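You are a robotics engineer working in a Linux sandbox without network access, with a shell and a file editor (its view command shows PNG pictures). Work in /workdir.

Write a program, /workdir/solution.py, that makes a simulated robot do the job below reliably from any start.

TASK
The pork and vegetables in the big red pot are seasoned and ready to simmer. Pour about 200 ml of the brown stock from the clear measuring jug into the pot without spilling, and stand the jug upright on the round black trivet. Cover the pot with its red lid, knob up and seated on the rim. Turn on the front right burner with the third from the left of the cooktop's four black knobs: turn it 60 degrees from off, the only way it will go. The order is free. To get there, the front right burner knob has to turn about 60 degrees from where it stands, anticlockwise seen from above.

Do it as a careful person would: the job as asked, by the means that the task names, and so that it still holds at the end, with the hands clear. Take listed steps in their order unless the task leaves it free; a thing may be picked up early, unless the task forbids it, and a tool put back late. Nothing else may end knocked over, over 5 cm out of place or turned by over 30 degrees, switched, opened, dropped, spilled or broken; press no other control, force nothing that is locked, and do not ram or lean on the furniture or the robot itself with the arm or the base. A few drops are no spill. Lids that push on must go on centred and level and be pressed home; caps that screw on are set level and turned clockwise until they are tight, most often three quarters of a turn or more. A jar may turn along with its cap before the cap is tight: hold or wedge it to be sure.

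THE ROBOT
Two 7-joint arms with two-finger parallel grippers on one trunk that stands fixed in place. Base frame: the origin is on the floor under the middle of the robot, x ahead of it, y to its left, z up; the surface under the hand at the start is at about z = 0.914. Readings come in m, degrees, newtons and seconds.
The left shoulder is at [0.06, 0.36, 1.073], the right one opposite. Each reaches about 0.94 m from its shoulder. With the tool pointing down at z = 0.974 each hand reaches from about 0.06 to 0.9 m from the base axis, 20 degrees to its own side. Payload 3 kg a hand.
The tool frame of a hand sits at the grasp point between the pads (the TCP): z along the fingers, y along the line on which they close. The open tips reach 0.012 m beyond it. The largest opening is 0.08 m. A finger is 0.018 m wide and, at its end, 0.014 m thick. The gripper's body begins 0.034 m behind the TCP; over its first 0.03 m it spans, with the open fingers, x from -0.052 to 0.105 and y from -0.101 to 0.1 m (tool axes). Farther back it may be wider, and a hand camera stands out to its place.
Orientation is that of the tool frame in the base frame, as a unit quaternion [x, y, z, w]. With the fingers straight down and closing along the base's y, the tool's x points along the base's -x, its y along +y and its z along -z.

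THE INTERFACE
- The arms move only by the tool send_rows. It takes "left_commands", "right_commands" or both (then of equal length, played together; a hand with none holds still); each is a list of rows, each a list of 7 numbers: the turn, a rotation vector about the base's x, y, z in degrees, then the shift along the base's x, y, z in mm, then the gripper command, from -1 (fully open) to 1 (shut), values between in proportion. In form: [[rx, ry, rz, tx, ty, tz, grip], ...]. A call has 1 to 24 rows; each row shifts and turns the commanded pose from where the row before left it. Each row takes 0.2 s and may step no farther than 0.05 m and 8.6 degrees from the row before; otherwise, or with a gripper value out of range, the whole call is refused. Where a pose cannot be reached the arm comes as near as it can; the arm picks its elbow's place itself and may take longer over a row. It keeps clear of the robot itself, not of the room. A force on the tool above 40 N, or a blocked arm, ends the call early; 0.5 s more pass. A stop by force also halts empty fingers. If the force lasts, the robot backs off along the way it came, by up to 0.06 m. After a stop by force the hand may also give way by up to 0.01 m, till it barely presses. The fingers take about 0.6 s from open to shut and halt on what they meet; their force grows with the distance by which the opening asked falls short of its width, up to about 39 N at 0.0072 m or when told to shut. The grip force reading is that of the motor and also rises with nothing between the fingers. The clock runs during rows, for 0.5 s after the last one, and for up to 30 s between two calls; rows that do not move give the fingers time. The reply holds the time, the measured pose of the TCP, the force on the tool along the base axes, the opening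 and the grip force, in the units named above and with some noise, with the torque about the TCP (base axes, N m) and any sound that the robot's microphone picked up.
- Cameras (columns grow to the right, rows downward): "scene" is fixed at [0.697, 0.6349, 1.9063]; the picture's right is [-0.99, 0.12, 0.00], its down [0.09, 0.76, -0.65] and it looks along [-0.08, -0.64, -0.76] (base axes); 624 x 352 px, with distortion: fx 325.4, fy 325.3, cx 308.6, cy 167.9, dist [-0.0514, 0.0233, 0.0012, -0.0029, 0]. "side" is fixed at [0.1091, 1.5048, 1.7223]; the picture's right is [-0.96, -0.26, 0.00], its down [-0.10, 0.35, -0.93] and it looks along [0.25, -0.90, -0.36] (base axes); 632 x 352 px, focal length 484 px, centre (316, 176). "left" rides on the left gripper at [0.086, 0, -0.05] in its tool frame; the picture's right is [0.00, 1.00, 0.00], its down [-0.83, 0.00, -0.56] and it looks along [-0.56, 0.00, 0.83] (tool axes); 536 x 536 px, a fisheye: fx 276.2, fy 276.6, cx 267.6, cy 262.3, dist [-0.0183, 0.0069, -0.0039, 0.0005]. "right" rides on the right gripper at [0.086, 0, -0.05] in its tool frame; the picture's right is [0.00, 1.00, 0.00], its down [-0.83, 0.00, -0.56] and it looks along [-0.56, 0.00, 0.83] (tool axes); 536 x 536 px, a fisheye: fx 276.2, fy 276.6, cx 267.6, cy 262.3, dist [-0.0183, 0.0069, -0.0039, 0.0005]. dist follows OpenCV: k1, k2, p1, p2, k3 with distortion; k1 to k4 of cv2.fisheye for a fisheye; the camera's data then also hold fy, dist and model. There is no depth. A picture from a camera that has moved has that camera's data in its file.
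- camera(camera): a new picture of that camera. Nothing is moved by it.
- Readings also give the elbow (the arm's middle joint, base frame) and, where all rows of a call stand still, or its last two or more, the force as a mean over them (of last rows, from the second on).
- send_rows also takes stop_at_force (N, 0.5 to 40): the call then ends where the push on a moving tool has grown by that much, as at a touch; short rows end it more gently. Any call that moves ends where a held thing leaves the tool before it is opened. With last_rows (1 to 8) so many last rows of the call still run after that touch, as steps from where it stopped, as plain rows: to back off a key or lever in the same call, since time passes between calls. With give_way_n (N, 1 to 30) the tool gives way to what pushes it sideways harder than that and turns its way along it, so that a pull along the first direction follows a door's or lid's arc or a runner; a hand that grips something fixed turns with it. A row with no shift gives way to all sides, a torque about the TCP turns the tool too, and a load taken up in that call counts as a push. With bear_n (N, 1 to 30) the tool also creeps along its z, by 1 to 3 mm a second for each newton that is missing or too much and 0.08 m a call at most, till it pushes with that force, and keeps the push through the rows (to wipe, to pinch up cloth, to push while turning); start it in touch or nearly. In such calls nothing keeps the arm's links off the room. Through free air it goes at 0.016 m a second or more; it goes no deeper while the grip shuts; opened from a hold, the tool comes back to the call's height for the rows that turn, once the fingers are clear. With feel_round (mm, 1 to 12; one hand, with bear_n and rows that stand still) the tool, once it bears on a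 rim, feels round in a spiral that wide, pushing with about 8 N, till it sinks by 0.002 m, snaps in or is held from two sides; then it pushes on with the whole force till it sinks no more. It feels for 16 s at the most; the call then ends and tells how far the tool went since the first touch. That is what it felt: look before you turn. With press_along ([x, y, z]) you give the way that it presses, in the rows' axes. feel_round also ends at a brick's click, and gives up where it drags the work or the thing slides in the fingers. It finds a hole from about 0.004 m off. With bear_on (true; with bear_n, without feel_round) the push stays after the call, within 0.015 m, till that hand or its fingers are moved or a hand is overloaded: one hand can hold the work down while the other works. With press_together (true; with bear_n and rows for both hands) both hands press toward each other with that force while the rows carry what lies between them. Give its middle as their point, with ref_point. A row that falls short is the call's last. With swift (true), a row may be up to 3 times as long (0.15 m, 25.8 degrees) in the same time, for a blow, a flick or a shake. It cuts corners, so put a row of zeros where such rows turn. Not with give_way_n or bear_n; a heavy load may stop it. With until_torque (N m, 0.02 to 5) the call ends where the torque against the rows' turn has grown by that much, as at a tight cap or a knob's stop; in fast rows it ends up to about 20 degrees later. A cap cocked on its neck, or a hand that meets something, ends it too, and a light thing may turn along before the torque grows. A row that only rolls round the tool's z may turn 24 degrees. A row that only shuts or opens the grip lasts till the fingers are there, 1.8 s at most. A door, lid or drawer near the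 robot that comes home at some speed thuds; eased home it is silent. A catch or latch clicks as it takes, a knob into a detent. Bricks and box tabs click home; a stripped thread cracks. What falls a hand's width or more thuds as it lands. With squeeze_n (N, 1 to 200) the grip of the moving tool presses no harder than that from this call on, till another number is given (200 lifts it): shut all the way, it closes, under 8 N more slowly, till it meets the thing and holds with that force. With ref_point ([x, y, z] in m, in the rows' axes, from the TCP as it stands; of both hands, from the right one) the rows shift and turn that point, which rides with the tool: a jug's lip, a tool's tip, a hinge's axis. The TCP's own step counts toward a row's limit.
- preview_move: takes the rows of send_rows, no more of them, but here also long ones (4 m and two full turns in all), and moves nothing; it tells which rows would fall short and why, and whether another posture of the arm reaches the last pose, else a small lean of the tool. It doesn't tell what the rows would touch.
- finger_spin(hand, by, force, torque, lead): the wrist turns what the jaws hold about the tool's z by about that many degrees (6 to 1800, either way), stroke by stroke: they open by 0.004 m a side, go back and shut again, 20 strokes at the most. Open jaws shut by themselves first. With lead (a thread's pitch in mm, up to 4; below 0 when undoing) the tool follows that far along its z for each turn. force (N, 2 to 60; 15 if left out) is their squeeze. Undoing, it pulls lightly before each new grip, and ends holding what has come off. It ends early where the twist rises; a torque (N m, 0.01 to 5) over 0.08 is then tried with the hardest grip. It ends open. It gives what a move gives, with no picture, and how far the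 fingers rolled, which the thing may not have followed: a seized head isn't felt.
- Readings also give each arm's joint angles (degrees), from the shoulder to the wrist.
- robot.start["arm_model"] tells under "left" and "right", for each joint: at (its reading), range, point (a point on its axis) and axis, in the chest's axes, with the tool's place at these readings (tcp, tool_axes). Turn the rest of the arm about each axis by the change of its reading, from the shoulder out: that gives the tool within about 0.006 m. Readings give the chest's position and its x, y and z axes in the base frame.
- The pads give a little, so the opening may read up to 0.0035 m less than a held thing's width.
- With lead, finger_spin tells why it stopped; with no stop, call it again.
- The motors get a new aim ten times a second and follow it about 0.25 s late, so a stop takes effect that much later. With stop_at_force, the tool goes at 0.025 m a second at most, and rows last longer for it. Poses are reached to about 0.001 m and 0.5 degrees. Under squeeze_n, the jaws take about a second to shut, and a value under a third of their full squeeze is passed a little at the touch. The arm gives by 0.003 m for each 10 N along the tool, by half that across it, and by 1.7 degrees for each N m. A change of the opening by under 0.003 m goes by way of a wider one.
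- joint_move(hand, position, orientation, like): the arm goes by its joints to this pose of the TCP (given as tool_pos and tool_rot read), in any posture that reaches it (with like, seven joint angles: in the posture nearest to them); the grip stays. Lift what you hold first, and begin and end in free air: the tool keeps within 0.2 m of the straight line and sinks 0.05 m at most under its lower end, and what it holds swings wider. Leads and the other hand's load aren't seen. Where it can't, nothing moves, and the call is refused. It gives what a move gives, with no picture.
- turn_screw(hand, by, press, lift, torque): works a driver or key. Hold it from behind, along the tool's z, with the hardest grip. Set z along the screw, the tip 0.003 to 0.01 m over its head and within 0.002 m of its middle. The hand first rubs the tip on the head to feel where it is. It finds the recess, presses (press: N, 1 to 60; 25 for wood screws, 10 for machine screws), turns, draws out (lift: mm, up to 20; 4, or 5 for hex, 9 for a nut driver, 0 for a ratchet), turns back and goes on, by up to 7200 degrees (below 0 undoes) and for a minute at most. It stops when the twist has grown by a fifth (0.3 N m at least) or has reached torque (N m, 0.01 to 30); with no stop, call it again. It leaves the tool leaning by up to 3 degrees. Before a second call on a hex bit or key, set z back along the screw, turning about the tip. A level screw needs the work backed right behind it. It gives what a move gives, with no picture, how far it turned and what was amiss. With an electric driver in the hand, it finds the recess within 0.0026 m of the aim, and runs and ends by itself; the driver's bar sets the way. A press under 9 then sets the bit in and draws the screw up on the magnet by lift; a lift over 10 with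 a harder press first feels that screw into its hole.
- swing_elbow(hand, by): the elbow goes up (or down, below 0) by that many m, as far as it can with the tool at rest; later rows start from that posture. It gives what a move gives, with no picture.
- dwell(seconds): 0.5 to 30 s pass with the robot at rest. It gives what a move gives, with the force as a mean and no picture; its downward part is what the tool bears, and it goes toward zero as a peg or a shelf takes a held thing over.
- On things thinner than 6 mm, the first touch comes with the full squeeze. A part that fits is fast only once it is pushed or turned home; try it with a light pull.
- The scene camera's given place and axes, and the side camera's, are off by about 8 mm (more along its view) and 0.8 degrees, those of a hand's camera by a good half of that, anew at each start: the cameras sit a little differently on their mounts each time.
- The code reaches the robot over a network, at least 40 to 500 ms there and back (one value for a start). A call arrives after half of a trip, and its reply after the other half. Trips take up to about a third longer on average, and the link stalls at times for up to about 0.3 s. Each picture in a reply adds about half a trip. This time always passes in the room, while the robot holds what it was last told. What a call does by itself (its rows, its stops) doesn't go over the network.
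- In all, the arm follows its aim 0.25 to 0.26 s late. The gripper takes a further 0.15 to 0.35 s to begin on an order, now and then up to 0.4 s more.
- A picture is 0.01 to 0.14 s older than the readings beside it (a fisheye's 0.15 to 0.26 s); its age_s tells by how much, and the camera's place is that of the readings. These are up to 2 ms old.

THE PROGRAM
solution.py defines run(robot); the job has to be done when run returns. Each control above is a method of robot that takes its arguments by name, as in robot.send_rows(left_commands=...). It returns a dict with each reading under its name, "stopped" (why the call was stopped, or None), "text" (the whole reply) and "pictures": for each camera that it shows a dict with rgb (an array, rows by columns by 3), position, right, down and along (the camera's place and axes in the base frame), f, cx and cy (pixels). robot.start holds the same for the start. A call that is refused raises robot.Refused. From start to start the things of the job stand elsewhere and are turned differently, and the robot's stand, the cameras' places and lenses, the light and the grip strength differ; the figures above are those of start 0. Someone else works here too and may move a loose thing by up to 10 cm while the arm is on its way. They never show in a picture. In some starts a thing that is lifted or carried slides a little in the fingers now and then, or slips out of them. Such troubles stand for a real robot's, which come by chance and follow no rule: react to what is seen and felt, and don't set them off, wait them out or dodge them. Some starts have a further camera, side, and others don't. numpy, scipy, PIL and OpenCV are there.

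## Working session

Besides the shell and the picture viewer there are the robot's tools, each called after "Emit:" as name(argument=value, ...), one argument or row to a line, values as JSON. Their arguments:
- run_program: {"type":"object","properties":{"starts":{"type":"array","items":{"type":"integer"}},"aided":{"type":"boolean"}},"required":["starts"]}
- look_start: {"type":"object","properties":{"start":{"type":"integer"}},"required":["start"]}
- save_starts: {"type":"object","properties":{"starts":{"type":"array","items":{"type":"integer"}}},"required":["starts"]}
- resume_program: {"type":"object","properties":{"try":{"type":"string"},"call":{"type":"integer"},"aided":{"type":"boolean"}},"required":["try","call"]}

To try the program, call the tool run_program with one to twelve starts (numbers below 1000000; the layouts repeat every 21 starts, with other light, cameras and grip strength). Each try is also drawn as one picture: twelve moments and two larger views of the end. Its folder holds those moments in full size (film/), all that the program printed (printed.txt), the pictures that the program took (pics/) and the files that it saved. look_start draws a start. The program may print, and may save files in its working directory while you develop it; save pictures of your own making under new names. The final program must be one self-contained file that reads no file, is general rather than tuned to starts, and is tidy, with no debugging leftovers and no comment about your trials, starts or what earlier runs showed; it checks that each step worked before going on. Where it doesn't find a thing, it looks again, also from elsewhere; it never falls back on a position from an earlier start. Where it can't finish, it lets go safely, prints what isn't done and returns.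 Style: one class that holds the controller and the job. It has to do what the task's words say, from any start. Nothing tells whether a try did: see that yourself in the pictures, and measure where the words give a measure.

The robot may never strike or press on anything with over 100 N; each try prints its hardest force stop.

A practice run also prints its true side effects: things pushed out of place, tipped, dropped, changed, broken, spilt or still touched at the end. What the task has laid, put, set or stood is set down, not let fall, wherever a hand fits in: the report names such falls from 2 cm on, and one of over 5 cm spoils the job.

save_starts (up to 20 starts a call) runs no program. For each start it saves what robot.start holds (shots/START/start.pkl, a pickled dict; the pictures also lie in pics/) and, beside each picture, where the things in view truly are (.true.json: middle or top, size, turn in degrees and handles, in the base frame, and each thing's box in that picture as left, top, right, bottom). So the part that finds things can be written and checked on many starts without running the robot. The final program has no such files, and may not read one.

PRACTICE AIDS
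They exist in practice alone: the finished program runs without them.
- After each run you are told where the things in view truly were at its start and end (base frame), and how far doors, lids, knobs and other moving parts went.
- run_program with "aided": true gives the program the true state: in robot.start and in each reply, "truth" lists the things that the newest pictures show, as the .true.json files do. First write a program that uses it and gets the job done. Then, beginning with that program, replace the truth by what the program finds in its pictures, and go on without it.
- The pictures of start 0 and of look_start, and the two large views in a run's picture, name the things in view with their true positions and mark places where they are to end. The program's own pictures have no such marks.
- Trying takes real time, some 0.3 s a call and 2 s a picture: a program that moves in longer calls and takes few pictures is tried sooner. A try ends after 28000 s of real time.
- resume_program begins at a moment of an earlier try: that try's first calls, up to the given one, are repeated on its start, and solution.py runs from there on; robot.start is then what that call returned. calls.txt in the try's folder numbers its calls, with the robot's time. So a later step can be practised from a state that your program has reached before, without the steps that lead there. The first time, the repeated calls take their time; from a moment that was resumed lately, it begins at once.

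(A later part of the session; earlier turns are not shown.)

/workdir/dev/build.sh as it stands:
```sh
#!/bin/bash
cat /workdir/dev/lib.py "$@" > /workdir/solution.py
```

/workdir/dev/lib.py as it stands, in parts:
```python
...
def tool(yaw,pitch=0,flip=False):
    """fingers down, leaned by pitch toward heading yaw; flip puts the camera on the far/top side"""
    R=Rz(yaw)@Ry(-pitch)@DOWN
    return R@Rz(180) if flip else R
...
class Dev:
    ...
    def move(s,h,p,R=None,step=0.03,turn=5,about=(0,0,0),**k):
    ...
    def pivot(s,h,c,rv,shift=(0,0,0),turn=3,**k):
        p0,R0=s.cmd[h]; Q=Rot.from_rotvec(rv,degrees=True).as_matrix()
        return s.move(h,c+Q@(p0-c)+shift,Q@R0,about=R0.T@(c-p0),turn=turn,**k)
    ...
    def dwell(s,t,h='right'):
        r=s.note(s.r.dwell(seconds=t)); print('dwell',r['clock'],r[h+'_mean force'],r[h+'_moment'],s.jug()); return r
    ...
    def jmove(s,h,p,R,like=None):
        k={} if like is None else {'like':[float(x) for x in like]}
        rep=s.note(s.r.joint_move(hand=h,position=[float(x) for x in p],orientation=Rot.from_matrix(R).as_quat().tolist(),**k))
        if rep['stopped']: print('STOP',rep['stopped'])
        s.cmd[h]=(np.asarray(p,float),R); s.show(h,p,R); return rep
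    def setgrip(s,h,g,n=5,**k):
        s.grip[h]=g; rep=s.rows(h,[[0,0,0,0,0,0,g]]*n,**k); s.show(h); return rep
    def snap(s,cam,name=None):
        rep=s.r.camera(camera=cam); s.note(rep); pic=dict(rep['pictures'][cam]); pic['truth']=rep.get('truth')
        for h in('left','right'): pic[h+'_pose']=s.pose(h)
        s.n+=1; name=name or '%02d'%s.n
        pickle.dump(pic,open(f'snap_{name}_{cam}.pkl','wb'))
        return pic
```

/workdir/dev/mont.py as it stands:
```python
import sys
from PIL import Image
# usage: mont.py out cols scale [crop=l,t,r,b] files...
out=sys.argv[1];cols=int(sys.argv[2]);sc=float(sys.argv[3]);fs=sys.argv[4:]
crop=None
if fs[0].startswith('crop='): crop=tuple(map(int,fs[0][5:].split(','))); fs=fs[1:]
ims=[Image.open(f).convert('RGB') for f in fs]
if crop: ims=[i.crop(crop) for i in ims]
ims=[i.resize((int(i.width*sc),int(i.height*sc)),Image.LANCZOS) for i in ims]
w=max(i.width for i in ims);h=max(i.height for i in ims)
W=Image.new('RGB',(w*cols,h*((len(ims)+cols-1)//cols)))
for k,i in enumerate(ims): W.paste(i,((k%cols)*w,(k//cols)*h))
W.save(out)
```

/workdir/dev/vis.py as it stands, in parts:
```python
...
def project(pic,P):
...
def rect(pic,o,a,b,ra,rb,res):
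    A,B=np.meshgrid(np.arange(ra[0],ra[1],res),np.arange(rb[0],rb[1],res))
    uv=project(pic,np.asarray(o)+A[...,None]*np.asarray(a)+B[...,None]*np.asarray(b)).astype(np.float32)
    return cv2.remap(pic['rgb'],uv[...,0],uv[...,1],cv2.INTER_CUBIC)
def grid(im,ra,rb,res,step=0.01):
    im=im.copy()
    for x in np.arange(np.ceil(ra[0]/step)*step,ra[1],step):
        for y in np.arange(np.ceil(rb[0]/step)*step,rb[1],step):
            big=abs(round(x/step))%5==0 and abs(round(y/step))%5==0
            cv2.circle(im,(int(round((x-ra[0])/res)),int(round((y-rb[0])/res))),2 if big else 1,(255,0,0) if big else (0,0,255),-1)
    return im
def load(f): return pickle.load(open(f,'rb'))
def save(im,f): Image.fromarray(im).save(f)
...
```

View /workdir/v/m.png

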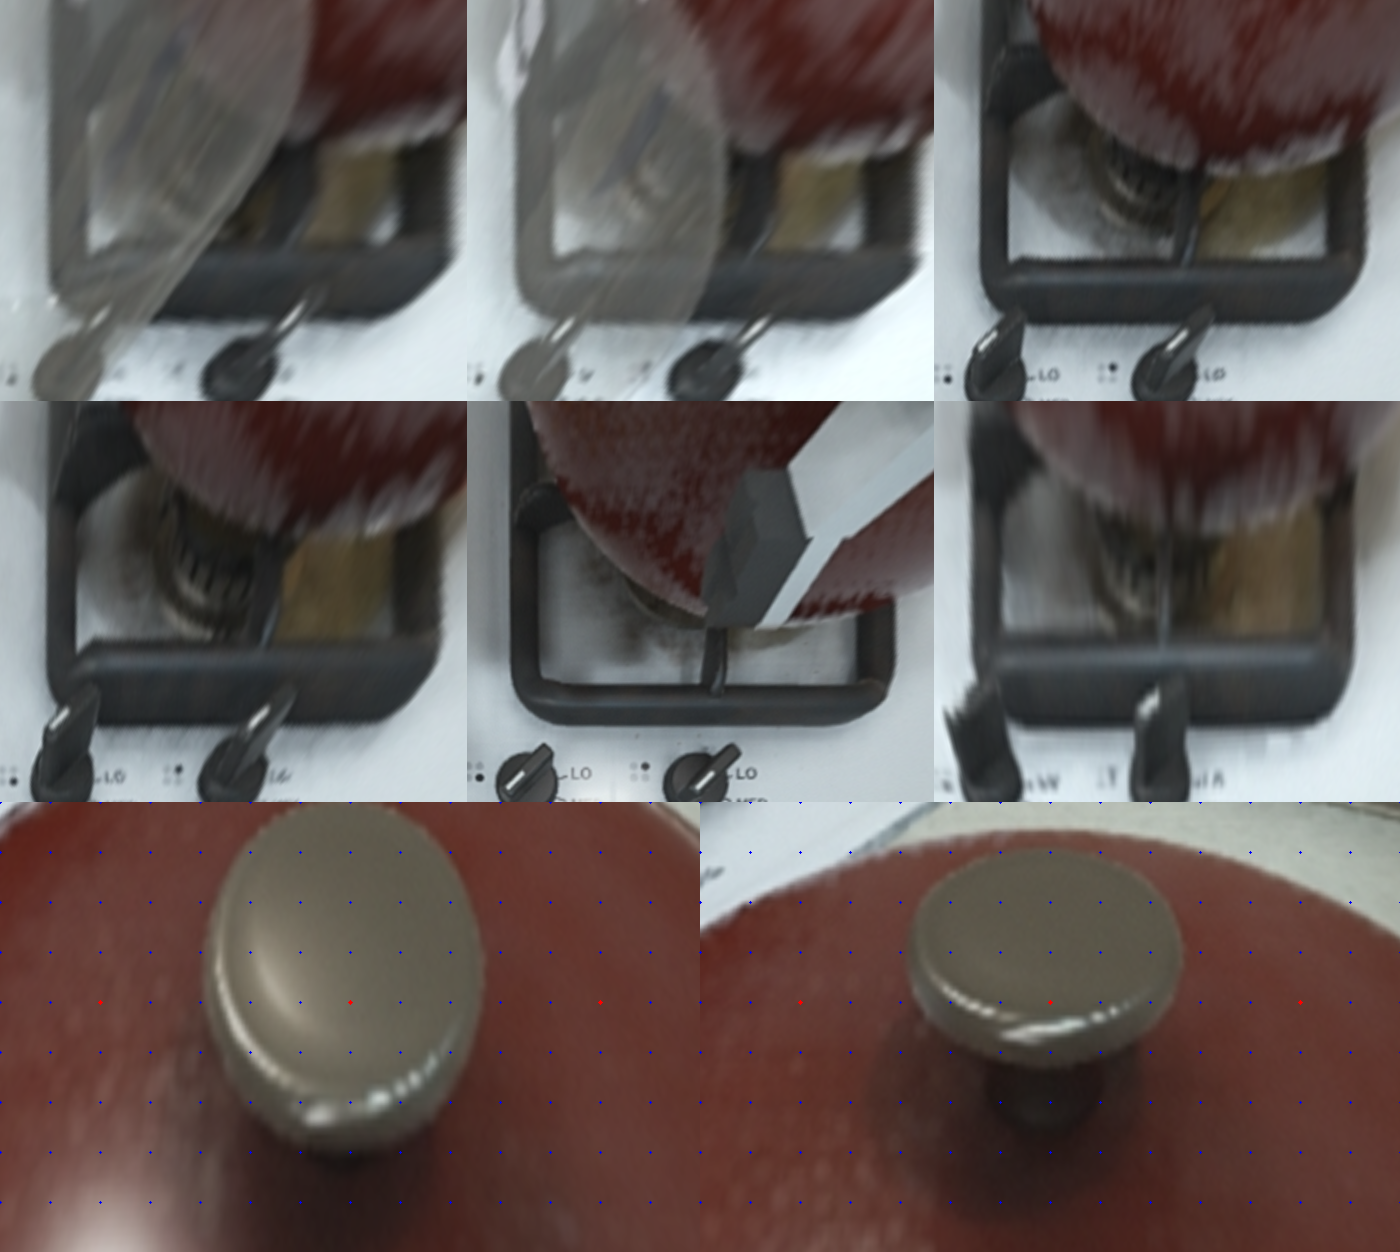

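```bash
cd /workdir/dev; cat > e6.py <<'E'

def run(robot):
    d=Dev(robot); h='right'
    def L():
        t=d.truth['pot lid']; print('  lid',t['centre'],t['tilt'],t['foot_top_z'],t['handles'],'pot',d.truth['red pot rim']['top'])
    d.move('left',[0.2,0.65,1.35],quiet=True)
    pot=np.array(d.truth['red pot rim']['top']); lid=np.array(d.truth['pot lid']['handles'][0]); kn=np.array(d.truth['front right burner knob']['centre'])
    R=tool(-50,55,True)
    d.move(h,[0.45,-0.2,1.25],quiet=True)
    d.jmove(h,lid-0.08*R[:,2]+[0,0,0.06],R,like=[-19,-11,53,147,-71,74,-42])
    d.move(h,lid-0.06*R[:,2],R); d.snap(h)
    d.move(h,lid,R,step=0.01,still=2); d.setgrip(h,1,6); L()
    d.move(h,lid+[0,0.01,0.05],step=0.008); L(); d.dwell(5); L(); d.snap(h)
    d.move(h,lid+[0,0.01,0.2],step=0.02); L()
    Q=tool(np.degrees(np.arctan2(pot[1]+0.36,pot[0]-0.06))-3,55,True)
    d.move(h,pot+[-0.15,0,0.11],Q,step=0.02,turn=3); d.snap(h); L()
    d.move(h,pot+[0,0,0.10],Q,step=0.02,turn=3); d.snap(h); L()
    for off in ([0,0],[0.004,0],[-0.004,0],[0,0.004],[-0.008,0],[0,0.008],[0,0]):
        print('== off',off)
        d.move(h,pot+[*off,0.075],Q,step=0.01,quiet=True); L()
        d.move(h,pot+[*off,0.045],Q,step=0.002,stop_at_force=8); L()
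        d.move(h,d.cmd[h][0]-[0,0,0.01],Q,step=0.001,stop_at_force=10); L()
        d.move(h,d.cmd[h][0]+[0,0,0.02],Q,step=0.004,quiet=True)
    d.move(h,pot+[0,0,0.045],Q,step=0.002,stop_at_force=18); L()
    d.setgrip(h,-1); L()
    d.move(h,d.cmd[h][0]-0.08*Q[:,2]); d.snap(h); L()
    d.move(h,[0.6,-0.2,1.25],tool(0,30,True))
    # knob
    d.move(h,kn+[-0.08,0.06,0.14],tool(-45,0,True)); d.snap(h)
    d.move(h,kn+[-0.03,0.02,0.16],tool(-45,0,True)); d.snap(h)
    R=tool(-45,15,False)
    d.jmove(h,kn+[-0.03,0.03,0.16],R,like=[0,20,10,90,0,90,50]); d.snap(h); d.setgrip(h,0)
    g=kn+[0,0,0.012]
    d.move(h,g-0.07*R[:,2]); d.snap(h)
    d.move(h,g-0.03*R[:,2]); d.snap(h)
    d.move(h,g,step=0.004,stop_at_force=6); d.setgrip(h,1,6,squeeze_n=20); d.snap(h)
    for i in range(6):
        d.pivot(h,kn,[0,0,10],turn=4); print(d.truth['front right burner knob']['now'], d.last.get('sound'), d.last['text'][:0])
    print(d.last['text'])
    d.setgrip(h,0); d.move(h,d.cmd[h][0]-0.1*d.cmd[h][1][:,2]); d.snap(h)
E
./build.sh e6.py
```

```text
(no output)
```

Emit:
run_program(
  starts=[4],
  aided=true,
)

```text
start 4: the program ran to its end; ended at 139 s after 71 calls; force stops 0; side effects: none; picture: runs/008_start4/film.png
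truly, at the start (base frame, m): stock jug middle [0.525, -0.054, 0.986], turned 32.0 degrees; cast iron pot middle [0.95, -0.35, 0.999], turned -98.0 degrees; trivet middle [0.586, 0.322, 0.923], turned -140.0 degrees; pot lid middle [0.57, -0.39, 0.948], turned 3.0 degrees; red pot rim top [0.95, -0.35, 1.054], turned -90.0 degrees; front right burner knob middle [0.769, -0.228, 0.925], turned to 0.0 degrees (shut 0.0, open 150.0); rear right burner knob middle [0.769, -0.328, 0.925], turned to 0.0 degrees (shut 0.0, open 150.0)
truly, at the end (base frame, m): stock jug middle [0.525, -0.054, 0.986], turned 32.0 degrees; cast iron pot middle [0.95, -0.35, 0.999], turned -98.0 degrees; trivet middle [0.586, 0.322, 0.923], turned -140.0 degrees; pot lid middle [0.95, -0.349, 1.084], turned 50.0 degrees; red pot rim top [0.95, -0.35, 1.054], turned -90.0 degrees; front right burner knob middle [0.769, -0.228, 0.925], turned to 59.9 degrees (shut 0.0, open 150.0); rear right burner knob middle [0.769, -0.328, 0.925], turned to 0.0 degrees (shut 0.0, open 150.0); wooden spatula middle [0.889, -0.152, 0.923], turned 3.0 degrees; burner cap middle [0.915, -0.33, 0.925], turned -90.0 degrees; burner grate middle [0.915, -0.33, 0.929], turned -90.0 degrees; burner head middle [0.915, -0.33, 0.916], turned -90.0 degrees; onion sliver middle [0.944, -0.394, 0.964], turned -94.0 degrees; smoked pork chunk middle [0.963, -0.45, 0.974], turned -84.0 degrees; smoked pork chunk middle [0.986, -0.422, 0.97], turned -101.0 degrees; front left burner knob middle [0.769, 0.057, 0.925], turned to 0.0 degrees (shut 0.0, open 150.0); saucepan lid middle [0.915, 0.036, 1.059], turned 45.0 degrees
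truly, parts that move: front right burner knob turns from 0 (shut) to 150 (open) degrees: 0 at the start, 0 to 59.9 on the way, 59.9 at the end; rear right burner knob turns from 0 (shut) to 150 (open) degrees: 0 at the start, 0 to 0 on the way, 0 at the end; oven temperature dial turns from 0 (shut) to 260 (open) degrees: 0 at the start, 0 to 0 on the way, 0 at the end; front left burner knob turns from 0 (shut) to 150 (open) degrees: 0 at the start, 0 to 0 on the way, 0 at the end
117.3 r [ 0.757  -0.2148  1.0056] err [0.8 0.4 1. ] 0.3 F [-0.9, 0.5, 0.5] M [-0.04, 0.04, 0.05] w 0.0399 q [ -2  30  20  90 -27  56  74]
t118.8 r [ 0.7644 -0.2221  0.9665] err [0.9 0.4 0.5] 0.2 F [0.5, 0.8, 0.2] M [0.02, -0.02, 0.02] w 0.0399 q [ -2  33  18  91 -28  53  75]
t121.5 r [ 0.7684 -0.2283  0.9377] err [-0.6 -0.3  0.7] 0.2 F [0.2, -0.3, 0.5] M [0.05, -0.02, 0.0] w 0.0399 q [ -1  36  17  91 -30  50  75]
t125.8 r [ 0.7688 -0.228   0.9387]  F [-0.9, 0.4, 3.7] M [0.04, 0.12, 0.03] w 0.0099 q [ -1  36  17  91 -30  50  75]
t127.5 r [ 0.7688 -0.228   0.9387] err [-0.2  0.   1.7] 0.1 F [1.5, -0.9, 3.4] M [-0.01, -0.04, -0.01] w 0.0099 q [ -4  35  19  93 -30  47  66]
9.9 None 
t128.8 r [ 0.7688 -0.228   0.9387] err [-0.2  0.   1.7] 0.2 F [0.8, 0.2, 4.6] M [-0.04, 0.21, -0.04] w 0.0099 q [ -6  35  21  94 -30  44  56]
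19.9 None 
t130.1 r [ 0.7688 -0.228   0.9387] err [-0.2  0.   1.7] 0.1 F [-0.6, 0.4, 3.3] M [-0.05, -0.11, -0.04] w 0.0099 q [-10  35  26  96 -31  42  46]
30.0 None 
t131.4 r [ 0.7688 -0.228   0.9387] err [-0.2  0.   1.7] 0.2 F [-2.1, 0.1, 4.1] M [0.0, 0.01, 0.01] w 0.0099 q [-13  35  28  97 -31  40  35]
40.1 None 
t132.8 r [ 0.7688 -0.2281  0.9387] err [-0.2 -0.1  1.7] 0.2 F [0.9, 0.6, 4.2] M [-0.04, 0.14, 0.03] w 0.0099 q [-16  36  31  97 -30  39  24]
49.9 None 
t134.1 r [ 0.7688 -0.2281  0.9387] err [-0.2 -0.1  1.7] 0.1 F [0.8, 0.4, 5.2] M [0.01, 0.12, 0.02] w 0.0099 q [-20  37  35  97 -29  39  13]
59.9 None 
clock: 134.1
left_tool_pos: [0.1988, 0.6502, 1.3511]
left_tool_rot: [0.0, 1.0, 0.0, 0.0]
left_wrist_force: [0.0, 0.2, -0.5]
left_moment: [-0.03, 0.0, -0.03]
left_gripper_width: 0.08
left_grasp_force: 0.1
left_joint angles: [17.5, -57.0, -33.8, 106.8, -32.9, 120.6, -20.8]
left_elbow: [-0.1424, 0.4725, 1.3031]
right_tool_pos: [0.7688, -0.2281, 0.9387]
right_tool_rot: [-0.129, 0.983, 0.017, 0.129]
right_wrist_force: [0.8, 0.4, 5.2]
right_moment: [0.01, 0.12, 0.02]
right_gripper_width: 0.0099
right_grasp_force: 17.2
right_joint angles: [-19.6, 37.1, 34.6, 97.2, -29.2, 38.9, 12.7]
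right_elbow: [0.3059, -0.4001, 1.2845]
right joints allow a turn about the tool's z of: [150.0, -240.0]
chest position: [0.0001, 0.0002, 1.073]
chest axes: [[1.0, 0.0, 0.0001], [0.0, 1.0, 0.0], [-0.0001, 0.0, 1.0]]
t136.8 r [ 0.7688 -0.2281  0.9387]  F [0.0, 1.2, 0.5] M [0.0, 0.0, 0.05] w 0.04 q [-20  37  35  97 -29  39  13]
t138.3 r [ 0.7438 -0.2366  1.032 ] err [-0.2 -1.9 -1.6] 0.1 F [0.6, 0.0, -0.4] M [-0.03, 0.02, 0.02] w 0.04 q [-25  25  40 101 -21  46   8]
```

```bash
cd /workdir; grep -v -E '^(left|right|chest|clock)' $(ls -d runs/* | tail -1)/printed.txt | cut -c1-150 | sed -e 's/jug c.*//' | head -n -12; ls $(ls -d runs/* | tail -1)/pics | grep png | tr '\n' ' '
```

```text
t10.2 r [ 0.5284 -0.3395  1.0829] err [0.5 0.3 0. ] 0.2 F [-0.4, 0.5, -0.1] M [0.01, 0.0, -0.01] w 0.0801 q [-16 -24  28 149 -63  41 -71]
t11.6 r [ 0.5378 -0.3516  1.0126] err [-0.6  0.7  1.2] 0.4 F [-0.1, 0.7, -0.2] M [-0.01, 0.01, 0.0] w 0.0801 q [-21 -14  32 149 -78  40 -56]
t14.4 r [ 0.5699 -0.3903  0.9781] err [-0.1 -0.3  1.1] 0.3 F [0.4, -0.1, -0.8] M [0.0, 0.02, -0.03] w 0.0801 q [-25  -3  29 144 -91  41 -49]
t16.7 r [ 0.5699 -0.3903  0.9776]  F [0.1, 0.2, 0.6] M [0.24, -0.4, 0.43] w 0.0538 q [-25  -3  29 144 -90  41 -50]
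  lid [0.57, -0.39, 0.948] 0 [0.914, 0.982] [[0.57, -0.39, 0.977]] pot [0.95, -0.35, 1.054]
t18.9 r [ 0.5703 -0.3798  1.0256] err [ 0.3  0.2 -1.4] 0.2 F [0.5, 0.3, -16.5] M [0.03, 0.01, 0.03] w 0.0538 q [-23 -10  29 144 -80  39 -59]
  lid [0.57, -0.38, 0.996] 0 [0.961, 1.031] [[0.57, -0.38, 1.025]] pot [0.95, -0.35, 1.054]
dwell 24.6 [0.1, 0.1, -16.62] [0.02, 0.02, 0.03] 
  lid [0.57, -0.38, 0.996] 0 [0.961, 1.031] [[0.57, -0.38, 1.025]] pot [0.95, -0.35, 1.054]
t27.3 r [ 0.5696 -0.3801  1.1756] err [-0.4 -0.1 -1.4] 0.1 F [-0.3, -0.9, -16.3] M [0.0, 0.0, -0.03] w 0.0538 q [-18 -24  23 139 -55  42 -89]
  lid [0.57, -0.38, 1.146] 1 [1.11, 1.182] [[0.57, -0.38, 1.175]] pot [0.95, -0.35, 1.054]
t31.4 r [ 0.8008 -0.3504  1.163 ] err [ 0.8 -0.4 -1. ] 0.2 F [0.1, -0.5, -17.2] M [-0.01, -0.04, 0.0] w 0.0538 q [ -26   16   24  106  -47    6 -139]
  lid [0.801, -0.351, 1.133] 0 [1.099, 1.168] [[0.801, -0.351, 1.162]] pot [0.95, -0.35, 1.054]
t34.8 r [ 0.9497 -0.3497  1.1548] err [-0.3  0.3  0.8] 0.3 F [-0.4, -0.7, -16.1] M [0.02, 0.02, 0.0] w 0.0538 q [ -18   48   30   61  -46   23 -152]
  lid [0.95, -0.35, 1.125] 0 [1.091, 1.16] [[0.95, -0.35, 1.154]] pot [0.95, -0.35, 1.054]
== off [0, 0]
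  lid [0.949, -0.35, 1.098] 0 [1.064, 1.133] [[0.948, -0.35, 1.127]] pot [0.95, -0.35, 1.054]
STOP stopped in row 12 (right hand): the force on the tool changed by as much as was asked; the commanded pose now lies on the row's line, as far alon
t39.6 r [ 0.9489 -0.3499  1.1138] err [-1.1  0.1 14.8] 0.3 F [-0.1, -0.1, -12.4] M [-0.06, -0.02, -0.01] w 0.0538 q [ -17   49   26   64  -48   19 -14
  lid [0.949, -0.35, 1.084] 0 [1.05, 1.118] [[0.949, -0.35, 1.113]] pot [0.95, -0.35, 1.054]
STOP stopped in row 7 (right hand): the force on the tool changed by as much as was asked; the commanded pose now lies on the row's line, as far along
t41.7 r [ 0.9492 -0.3498  1.1138] err [ 0.3  0.1 10. ] 0.3 F [-0.7, 1.2, -12.6] M [-0.04, -0.03, 0.05] w 0.0538 q [ -17   49   26   64  -48   19 -148]
  lid [0.949, -0.35, 1.084] 0 [1.05, 1.118] [[0.949, -0.35, 1.113]] pot [0.95, -0.35, 1.054]
== off [0.004, 0]
  lid [0.955, -0.35, 1.098] 1 [1.062, 1.134] [[0.955, -0.35, 1.127]] pot [0.95, -0.35, 1.054]
STOP stopped in row 10 (right hand): the force on the tool changed by as much as was asked; the commanded pose now lies on the row's line, as far alon
t47.3 r [ 0.9536 -0.3494  1.1164] err [-0.4  0.6 17.4] 0.2 F [-0.7, -0.5, -12.6] M [-0.1, 0.01, 0.01] w 0.0538 q [ -17   50   27   62  -48   19 -149]
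  lid [0.954, -0.349, 1.087] 1 [1.049, 1.124] [[0.954, -0.349, 1.116]] pot [0.95, -0.35, 1.054]
STOP stopped in row 7 (right hand): the force on the tool changed by as much as was asked; the commanded pose now lies on the row's line, as far along
t49.5 r [ 0.9528 -0.3493  1.1139] err [-0.8  0.1  7.5] 0.1 F [-0.2, 0.3, -14.8] M [-0.15, -0.02, 0.0] w 0.0538 q [ -17   50   27   62  -48   19 -149]
  lid [0.953, -0.349, 1.084] 0 [1.05, 1.118] [[0.953, -0.349, 1.113]] pot [0.95, -0.35, 1.054]
== off [-0.004, 0]
  lid [0.947, -0.35, 1.1] 1 [1.063, 1.137] [[0.947, -0.35, 1.129]] pot [0.95, -0.35, 1.054]
STOP stopped in row 10 (right hand): the force on the tool changed by as much as was asked; the commanded pose now lies on the row's line, as far alon
t55.2 r [ 0.9472 -0.351   1.1165] err [ 1.2 -1.  17.5] 0.8 F [2.9, 0.2, -13.2] M [0.01, -0.06, 0.0] w 0.0538 q [ -17   48   26   65  -48   17 -148]
  lid [0.947, -0.351, 1.086] 1 [1.049, 1.124] [[0.947, -0.351, 1.115]] pot [0.95, -0.35, 1.054]
STOP stopped in row 7 (right hand): the force on the tool changed by as much as was asked; the commanded pose now lies on the row's line, as far along
t57.3 r [ 0.9479 -0.3503  1.1162] err [0.7 0.7 9.7] 0.2 F [4.1, -0.1, -12.3] M [-0.08, 0.04, 0.13] w 0.0538 q [ -18   49   27   65  -48   18 -149]
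  lid [0.947, -0.35, 1.086] 1 [1.049, 1.124] [[0.948, -0.35, 1.115]] pot [0.95, -0.35, 1.054]
== off [0, 0.004]
  lid [0.949, -0.346, 1.098] 1 [1.061, 1.136] [[0.949, -0.346, 1.127]] pot [0.95, -0.35, 1.054]
STOP stopped in row 10 (right hand): the force on the tool changed by as much as was asked; the commanded pose now lies on the row's line, as far alon
t62.8 r [ 0.9489 -0.3471  1.1171] err [-1.1 -1.1 18.1] 0.8 F [-1.6, -2.3, -13.1] M [0.28, -0.05, 0.04] w 0.0538 q [ -17   49   27   64  -47   18 -149]
  lid [0.949, -0.346, 1.087] 1 [1.049, 1.124] [[0.949, -0.347, 1.116]] pot [0.95, -0.35, 1.054]
STOP stopped in row 8 (right hand): the force on the tool changed by as much as was asked; the commanded pose now lies on the row's line, as far along
t65.1 r [ 0.9486 -0.347   1.117 ] err [-0.3  0.1  9.9] 0.7 F [0.5, -0.6, -13.2] M [0.19, -0.01, -0.09] w 0.0538 q [ -17   49   26   64  -47   18 -148]
  lid [0.948, -0.346, 1.086] 1 [1.049, 1.124] [[0.948, -0.347, 1.115]] pot [0.95, -0.35, 1.054]
== off [-0.008, 0]
  lid [0.943, -0.35, 1.097] 0 [1.062, 1.132] [[0.943, -0.35, 1.126]] pot [0.95, -0.35, 1.054]
STOP stopped in row 10 (right hand): the force on the tool changed by as much as was asked; the commanded pose now lies on the row's line, as far alon
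t70.9 r [ 0.9426 -0.3498  1.1172] err [ 0.6  0.2 18.2] 0.8 F [1.0, -0.3, -13.5] M [0.32, -0.1, -0.06] w 0.0538 q [ -17   47   25   67  -48   18 -147]
  lid [0.941, -0.35, 1.087] 2 [1.045, 1.128] [[0.942, -0.35, 1.116]] pot [0.95, -0.35, 1.054]
STOP stopped in row 7 (right hand): the force on the tool changed by as much as was asked; the commanded pose now lies on the row's line, as far along
t73.0 r [ 0.943  -0.3497  1.1172] err [ 0.4  0.1 10. ] 0.8 F [0.5, 0.0, -11.7] M [0.03, 0.03, 0.08] w 0.0538 q [ -17   47   26   66  -48   18 -148]
  lid [0.942, -0.35, 1.087] 2 [1.046, 1.127] [[0.943, -0.35, 1.116]] pot [0.95, -0.35, 1.054]
== off [0, 0.008]
  lid [0.948, -0.34, 1.097] 2 [1.057, 1.136] [[0.949, -0.341, 1.126]] pot [0.95, -0.35, 1.054]
STOP stopped in row 9 (right hand): the force on the tool changed by as much as was asked; the commanded pose now lies on the row's line, as far along
t78.7 r [ 0.9492 -0.3434  1.118 ] err [-0.8 -1.4 19. ] 0.3 F [0.1, -1.3, -14.8] M [0.04, -0.08, -0.26] w 0.0538 q [ -16   49   26   64  -47   19 -148]
  lid [0.949, -0.343, 1.087] 1 [1.05, 1.124] [[0.949, -0.343, 1.116]] pot [0.95, -0.35, 1.054]
STOP stopped in row 10 (right hand): the force on the tool changed by as much as was asked; the commanded pose now lies on the row's line, as far alon
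t81.3 r [ 0.9492 -0.3431  1.1182] err [ 0.   0.3 10.2] 0.1 F [-1.1, -2.8, -13.9] M [0.12, -0.02, 0.0] w 0.0538 q [ -16   49   26   64  -47   19 -148]
  lid [0.949, -0.343, 1.087] 1 [1.051, 1.124] [[0.949, -0.343, 1.116]] pot [0.95, -0.35, 1.054]
== off [0, 0]
  lid [0.95, -0.348, 1.096] 1 [1.06, 1.133] [[0.95, -0.348, 1.125]] pot [0.95, -0.35, 1.054]
STOP stopped in row 10 (right hand): the force on the tool changed by as much as was asked; the commanded pose now lies on the row's line, as far alon
t87.2 r [ 0.9508 -0.3497  1.1148] err [ 0.8  0.3 15.8] 0.5 F [-0.7, 0.9, -13.2] M [0.25, -0.06, 0.09] w 0.0538 q [ -17   50   26   63  -47   19 -149]
  lid [0.951, -0.35, 1.084] 0 [1.05, 1.118] [[0.951, -0.35, 1.113]] pot [0.95, -0.35, 1.054]
STOP stopped in row 7 (right hand): the force on the tool changed by as much as was asked; the commanded pose now lies on the row's line, as far along
t89.3 r [ 0.9501 -0.3483  1.1148] err [-0.7  1.4 10. ] 0.4 F [-0.4, -0.3, -12.7] M [-0.18, -0.03, 0.08] w 0.0538 q [ -16   49   26   63  -47   19 -149
  lid [0.95, -0.348, 1.084] 0 [1.05, 1.118] [[0.95, -0.348, 1.113]] pot [0.95, -0.35, 1.054]
STOP stopped in row 15 (right hand): the force on the tool changed by as much as was asked; the commanded pose now lies on the row's line, as far alon
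t94.8 r [ 0.9495 -0.3485  1.1149] err [-0.5  1.5 15.9] 0.6 F [0.9, 1.1, -9.1] M [-0.28, -0.03, -0.04] w 0.0538 q [ -17   49   26   64  -47   18 -149]
  lid [0.949, -0.348, 1.084] 0 [1.05, 1.118] [[0.949, -0.348, 1.113]] pot [0.95, -0.35, 1.054]
t98.6 r [ 0.95   -0.3483  1.1144]  F [-0.7, -0.2, 0.0] M [-0.03, 0.03, 0.0] w 0.0799 q [ -17   50   26   64  -47   18 -149]
  lid [0.95, -0.349, 1.084] 0 [1.05, 1.118] [[0.95, -0.349, 1.113]] pot [0.95, -0.35, 1.054]
t99.9 r [ 0.8855 -0.3459  1.1577] err [ 1.5 -0.1 -3.1] 0.5 F [0.1, 0.3, 0.3] M [0.03, -0.01, 0.01] w 0.0799 q [ -22   33   26   84  -48   13 -143]
  lid [0.95, -0.349, 1.084] 0 [1.05, 1.118] [[0.95, -0.349, 1.113]] pot [0.95, -0.35, 1.054]
t103.4 r [ 0.601  -0.1993  1.2475] err [ 1.   0.7 -2.5] 0.5 F [0.9, 0.5, -0.6] M [0.01, 0.0, -0.03] w 0.0799 q [ -27  -21   40  119    8   48 -169]
t106.3 r [ 0.6913 -0.1681  1.0632] err [ 2.3 -0.1 -1.8] 0.3 F [0.1, 0.3, 0.8] M [0.02, 0.03, 0.0] w 0.0799 q [ -22   27   47   92  -21   70 -105]
t108.0 r [ 0.739  -0.2069  1.0837] err [ 0.   1.1 -1.3] 0.3 F [0.5, 0.4, -0.4] M [-0.03, 0.01, 0.01] w 0.0799 q [ -19   34   44   78  -23   77 -110]
t113.5 r [ 0.7387 -0.1978  1.0856] err [-0.3  0.2  0.6] 0.3 F [-0.4, -0.5, 0.2] M [-0.02, 0.0, 0.01] w 0.0799 q [  0  23  20  88 -23  64  72]
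t116.0 r [ 0.7386 -0.198   1.0854]  F [0.0, -0.1, 0.4] M [0.01, 0.0, 0.0] w 0.0399 q [  0  23  20  88 -23  64  72]
t117.3 r [ 0.757  -0.2148  1.0056] err [0.8 0.4 1. ] 0.3 F [-0.9, 0.5, 0.5] M [-0.04, 0.04, 0.05] w 0.0399 q [ -2  30  20  90 -27  56  74]
t118.8 r [ 0.7644 -0.2221  0.9665] err [0.9 0.4 0.5] 0.2 F [0.5, 0.8, 0.2] M [0.02, -0.02, 0.02] w 0.0399 q [ -2  33  18  91 -28  53  75]
t121.5 r [ 0.7684 -0.2283  0.9377] err [-0.6 -0.3  0.7] 0.2 F [0.2, -0.3, 0.5] M [0.05, -0.02, 0.0] w 0.0399 q [ -1  36  17  91 -30  50  75]
t125.8 r [ 0.7688 -0.228   0.9387]  F [-0.9, 0.4, 3.7] M [0.04, 0.12, 0.03] w 0.0099 q [ -1  36  17  91 -30  50  75]
t127.5 r [ 0.7688 -0.228   0.9387] err [-0.2  0.   1.7] 0.1 F [1.5, -0.9, 3.4] M [-0.01, -0.04, -0.01] w 0.0099 q [ -4  35  19  93 -30  47  66]
9.9 None 
000_left.png 000_right.png 000_scene.png 000_side.png 006_right.png 013_right.png 017_right.png 019_right.png 063_right.png 067_right.png 069_right.png 072_right.png 075_right.png 077_right.png 081_right.png 092_right.png 
```

```bash
cd /workdir; R=runs/008_start4/pics; python3 dev/mont.py v/m.png 3 1 $R/{006,017,063,069,072,075,077,081,092}_right.png
```

```text
(no output)
```

View /workdir/v/m.png

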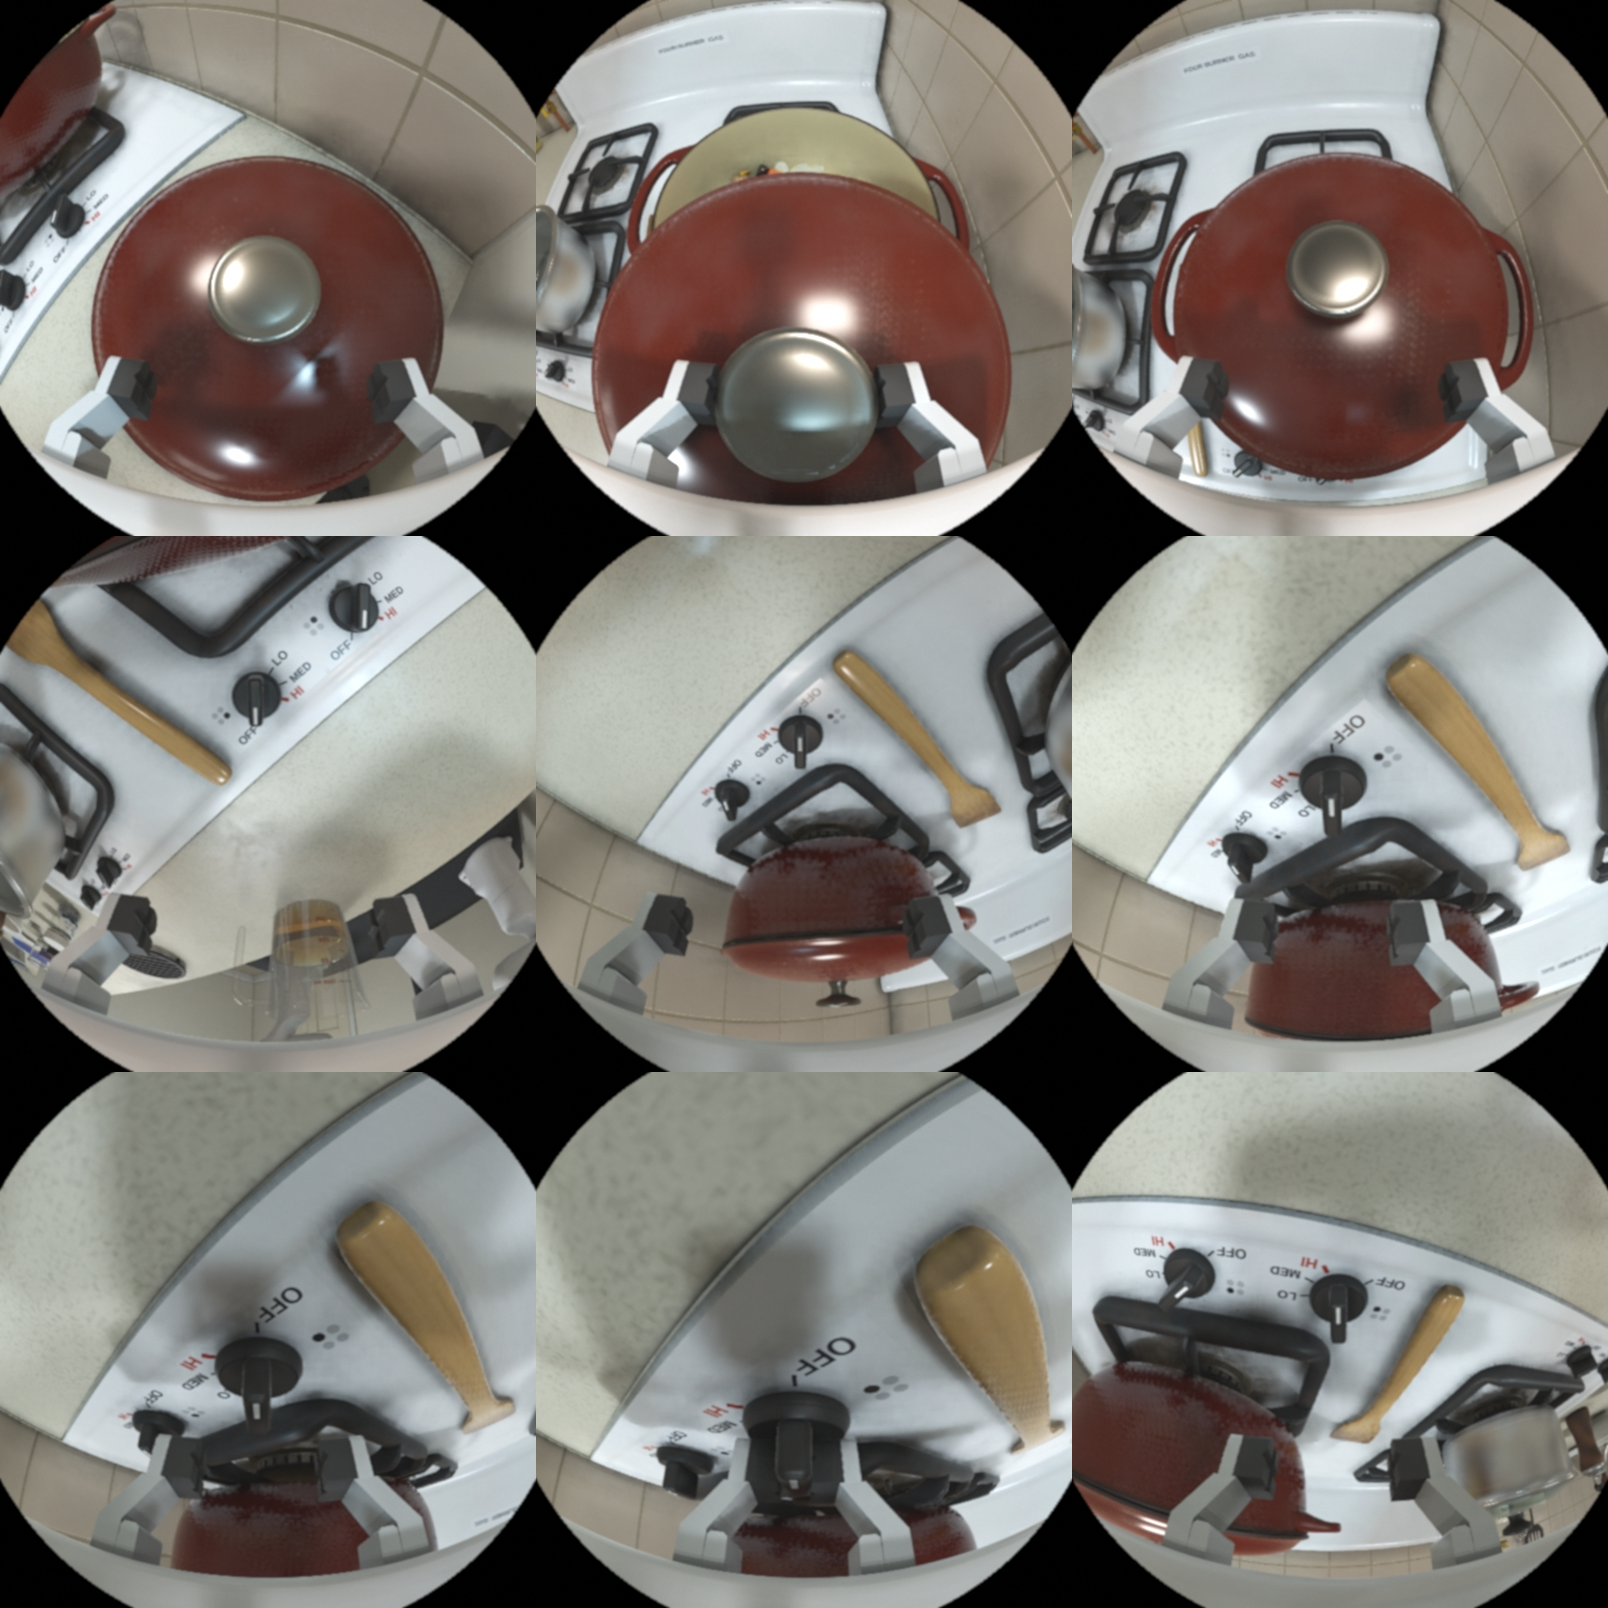

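```bash
cd /workdir/dev; python3 - <<'E'
from vis import *
from scipy.optimize import least_squares
obs={0:(178,42),4:(184,63),7:(118,108)}
pots={0:(0.9,-0.4),4:(0.95,-0.35),7:(0.85,-0.4)}
P={s:load(f'../shots/{s}/start.pkl')['pictures']['scene'] for s in obs}
r=least_squares(lambda x:np.concatenate([project(P[s],x+[*pots[s],0])-obs[s] for s in obs]),[0,0.5,1.6]); print('hood corner rel pot',r.x,r.fun.round(1))
ims=[]
for s in(0,3):
  st=load(f'../shots/{s}/start.pkl')
  for c in('right','left'):
    ra,rb=(-0.5,0.75),(-1.15,-0.2)
    ims.append(grid(rect(st['pictures'][c],[0,0,0.914],[0,-1,0],[-1,0,0],ra,rb,0.0016),ra,rb,0.0016,0.05))
save(np.vstack([np.hstack(ims[:2]),np.hstack(ims[2:])]),'../v/m.png')
E
```

```text
hood corner rel pot [-0.06291791  0.59738928  1.68296427] [-9.2 -0.4  2.2 -5.8  7.3  3.6]
```

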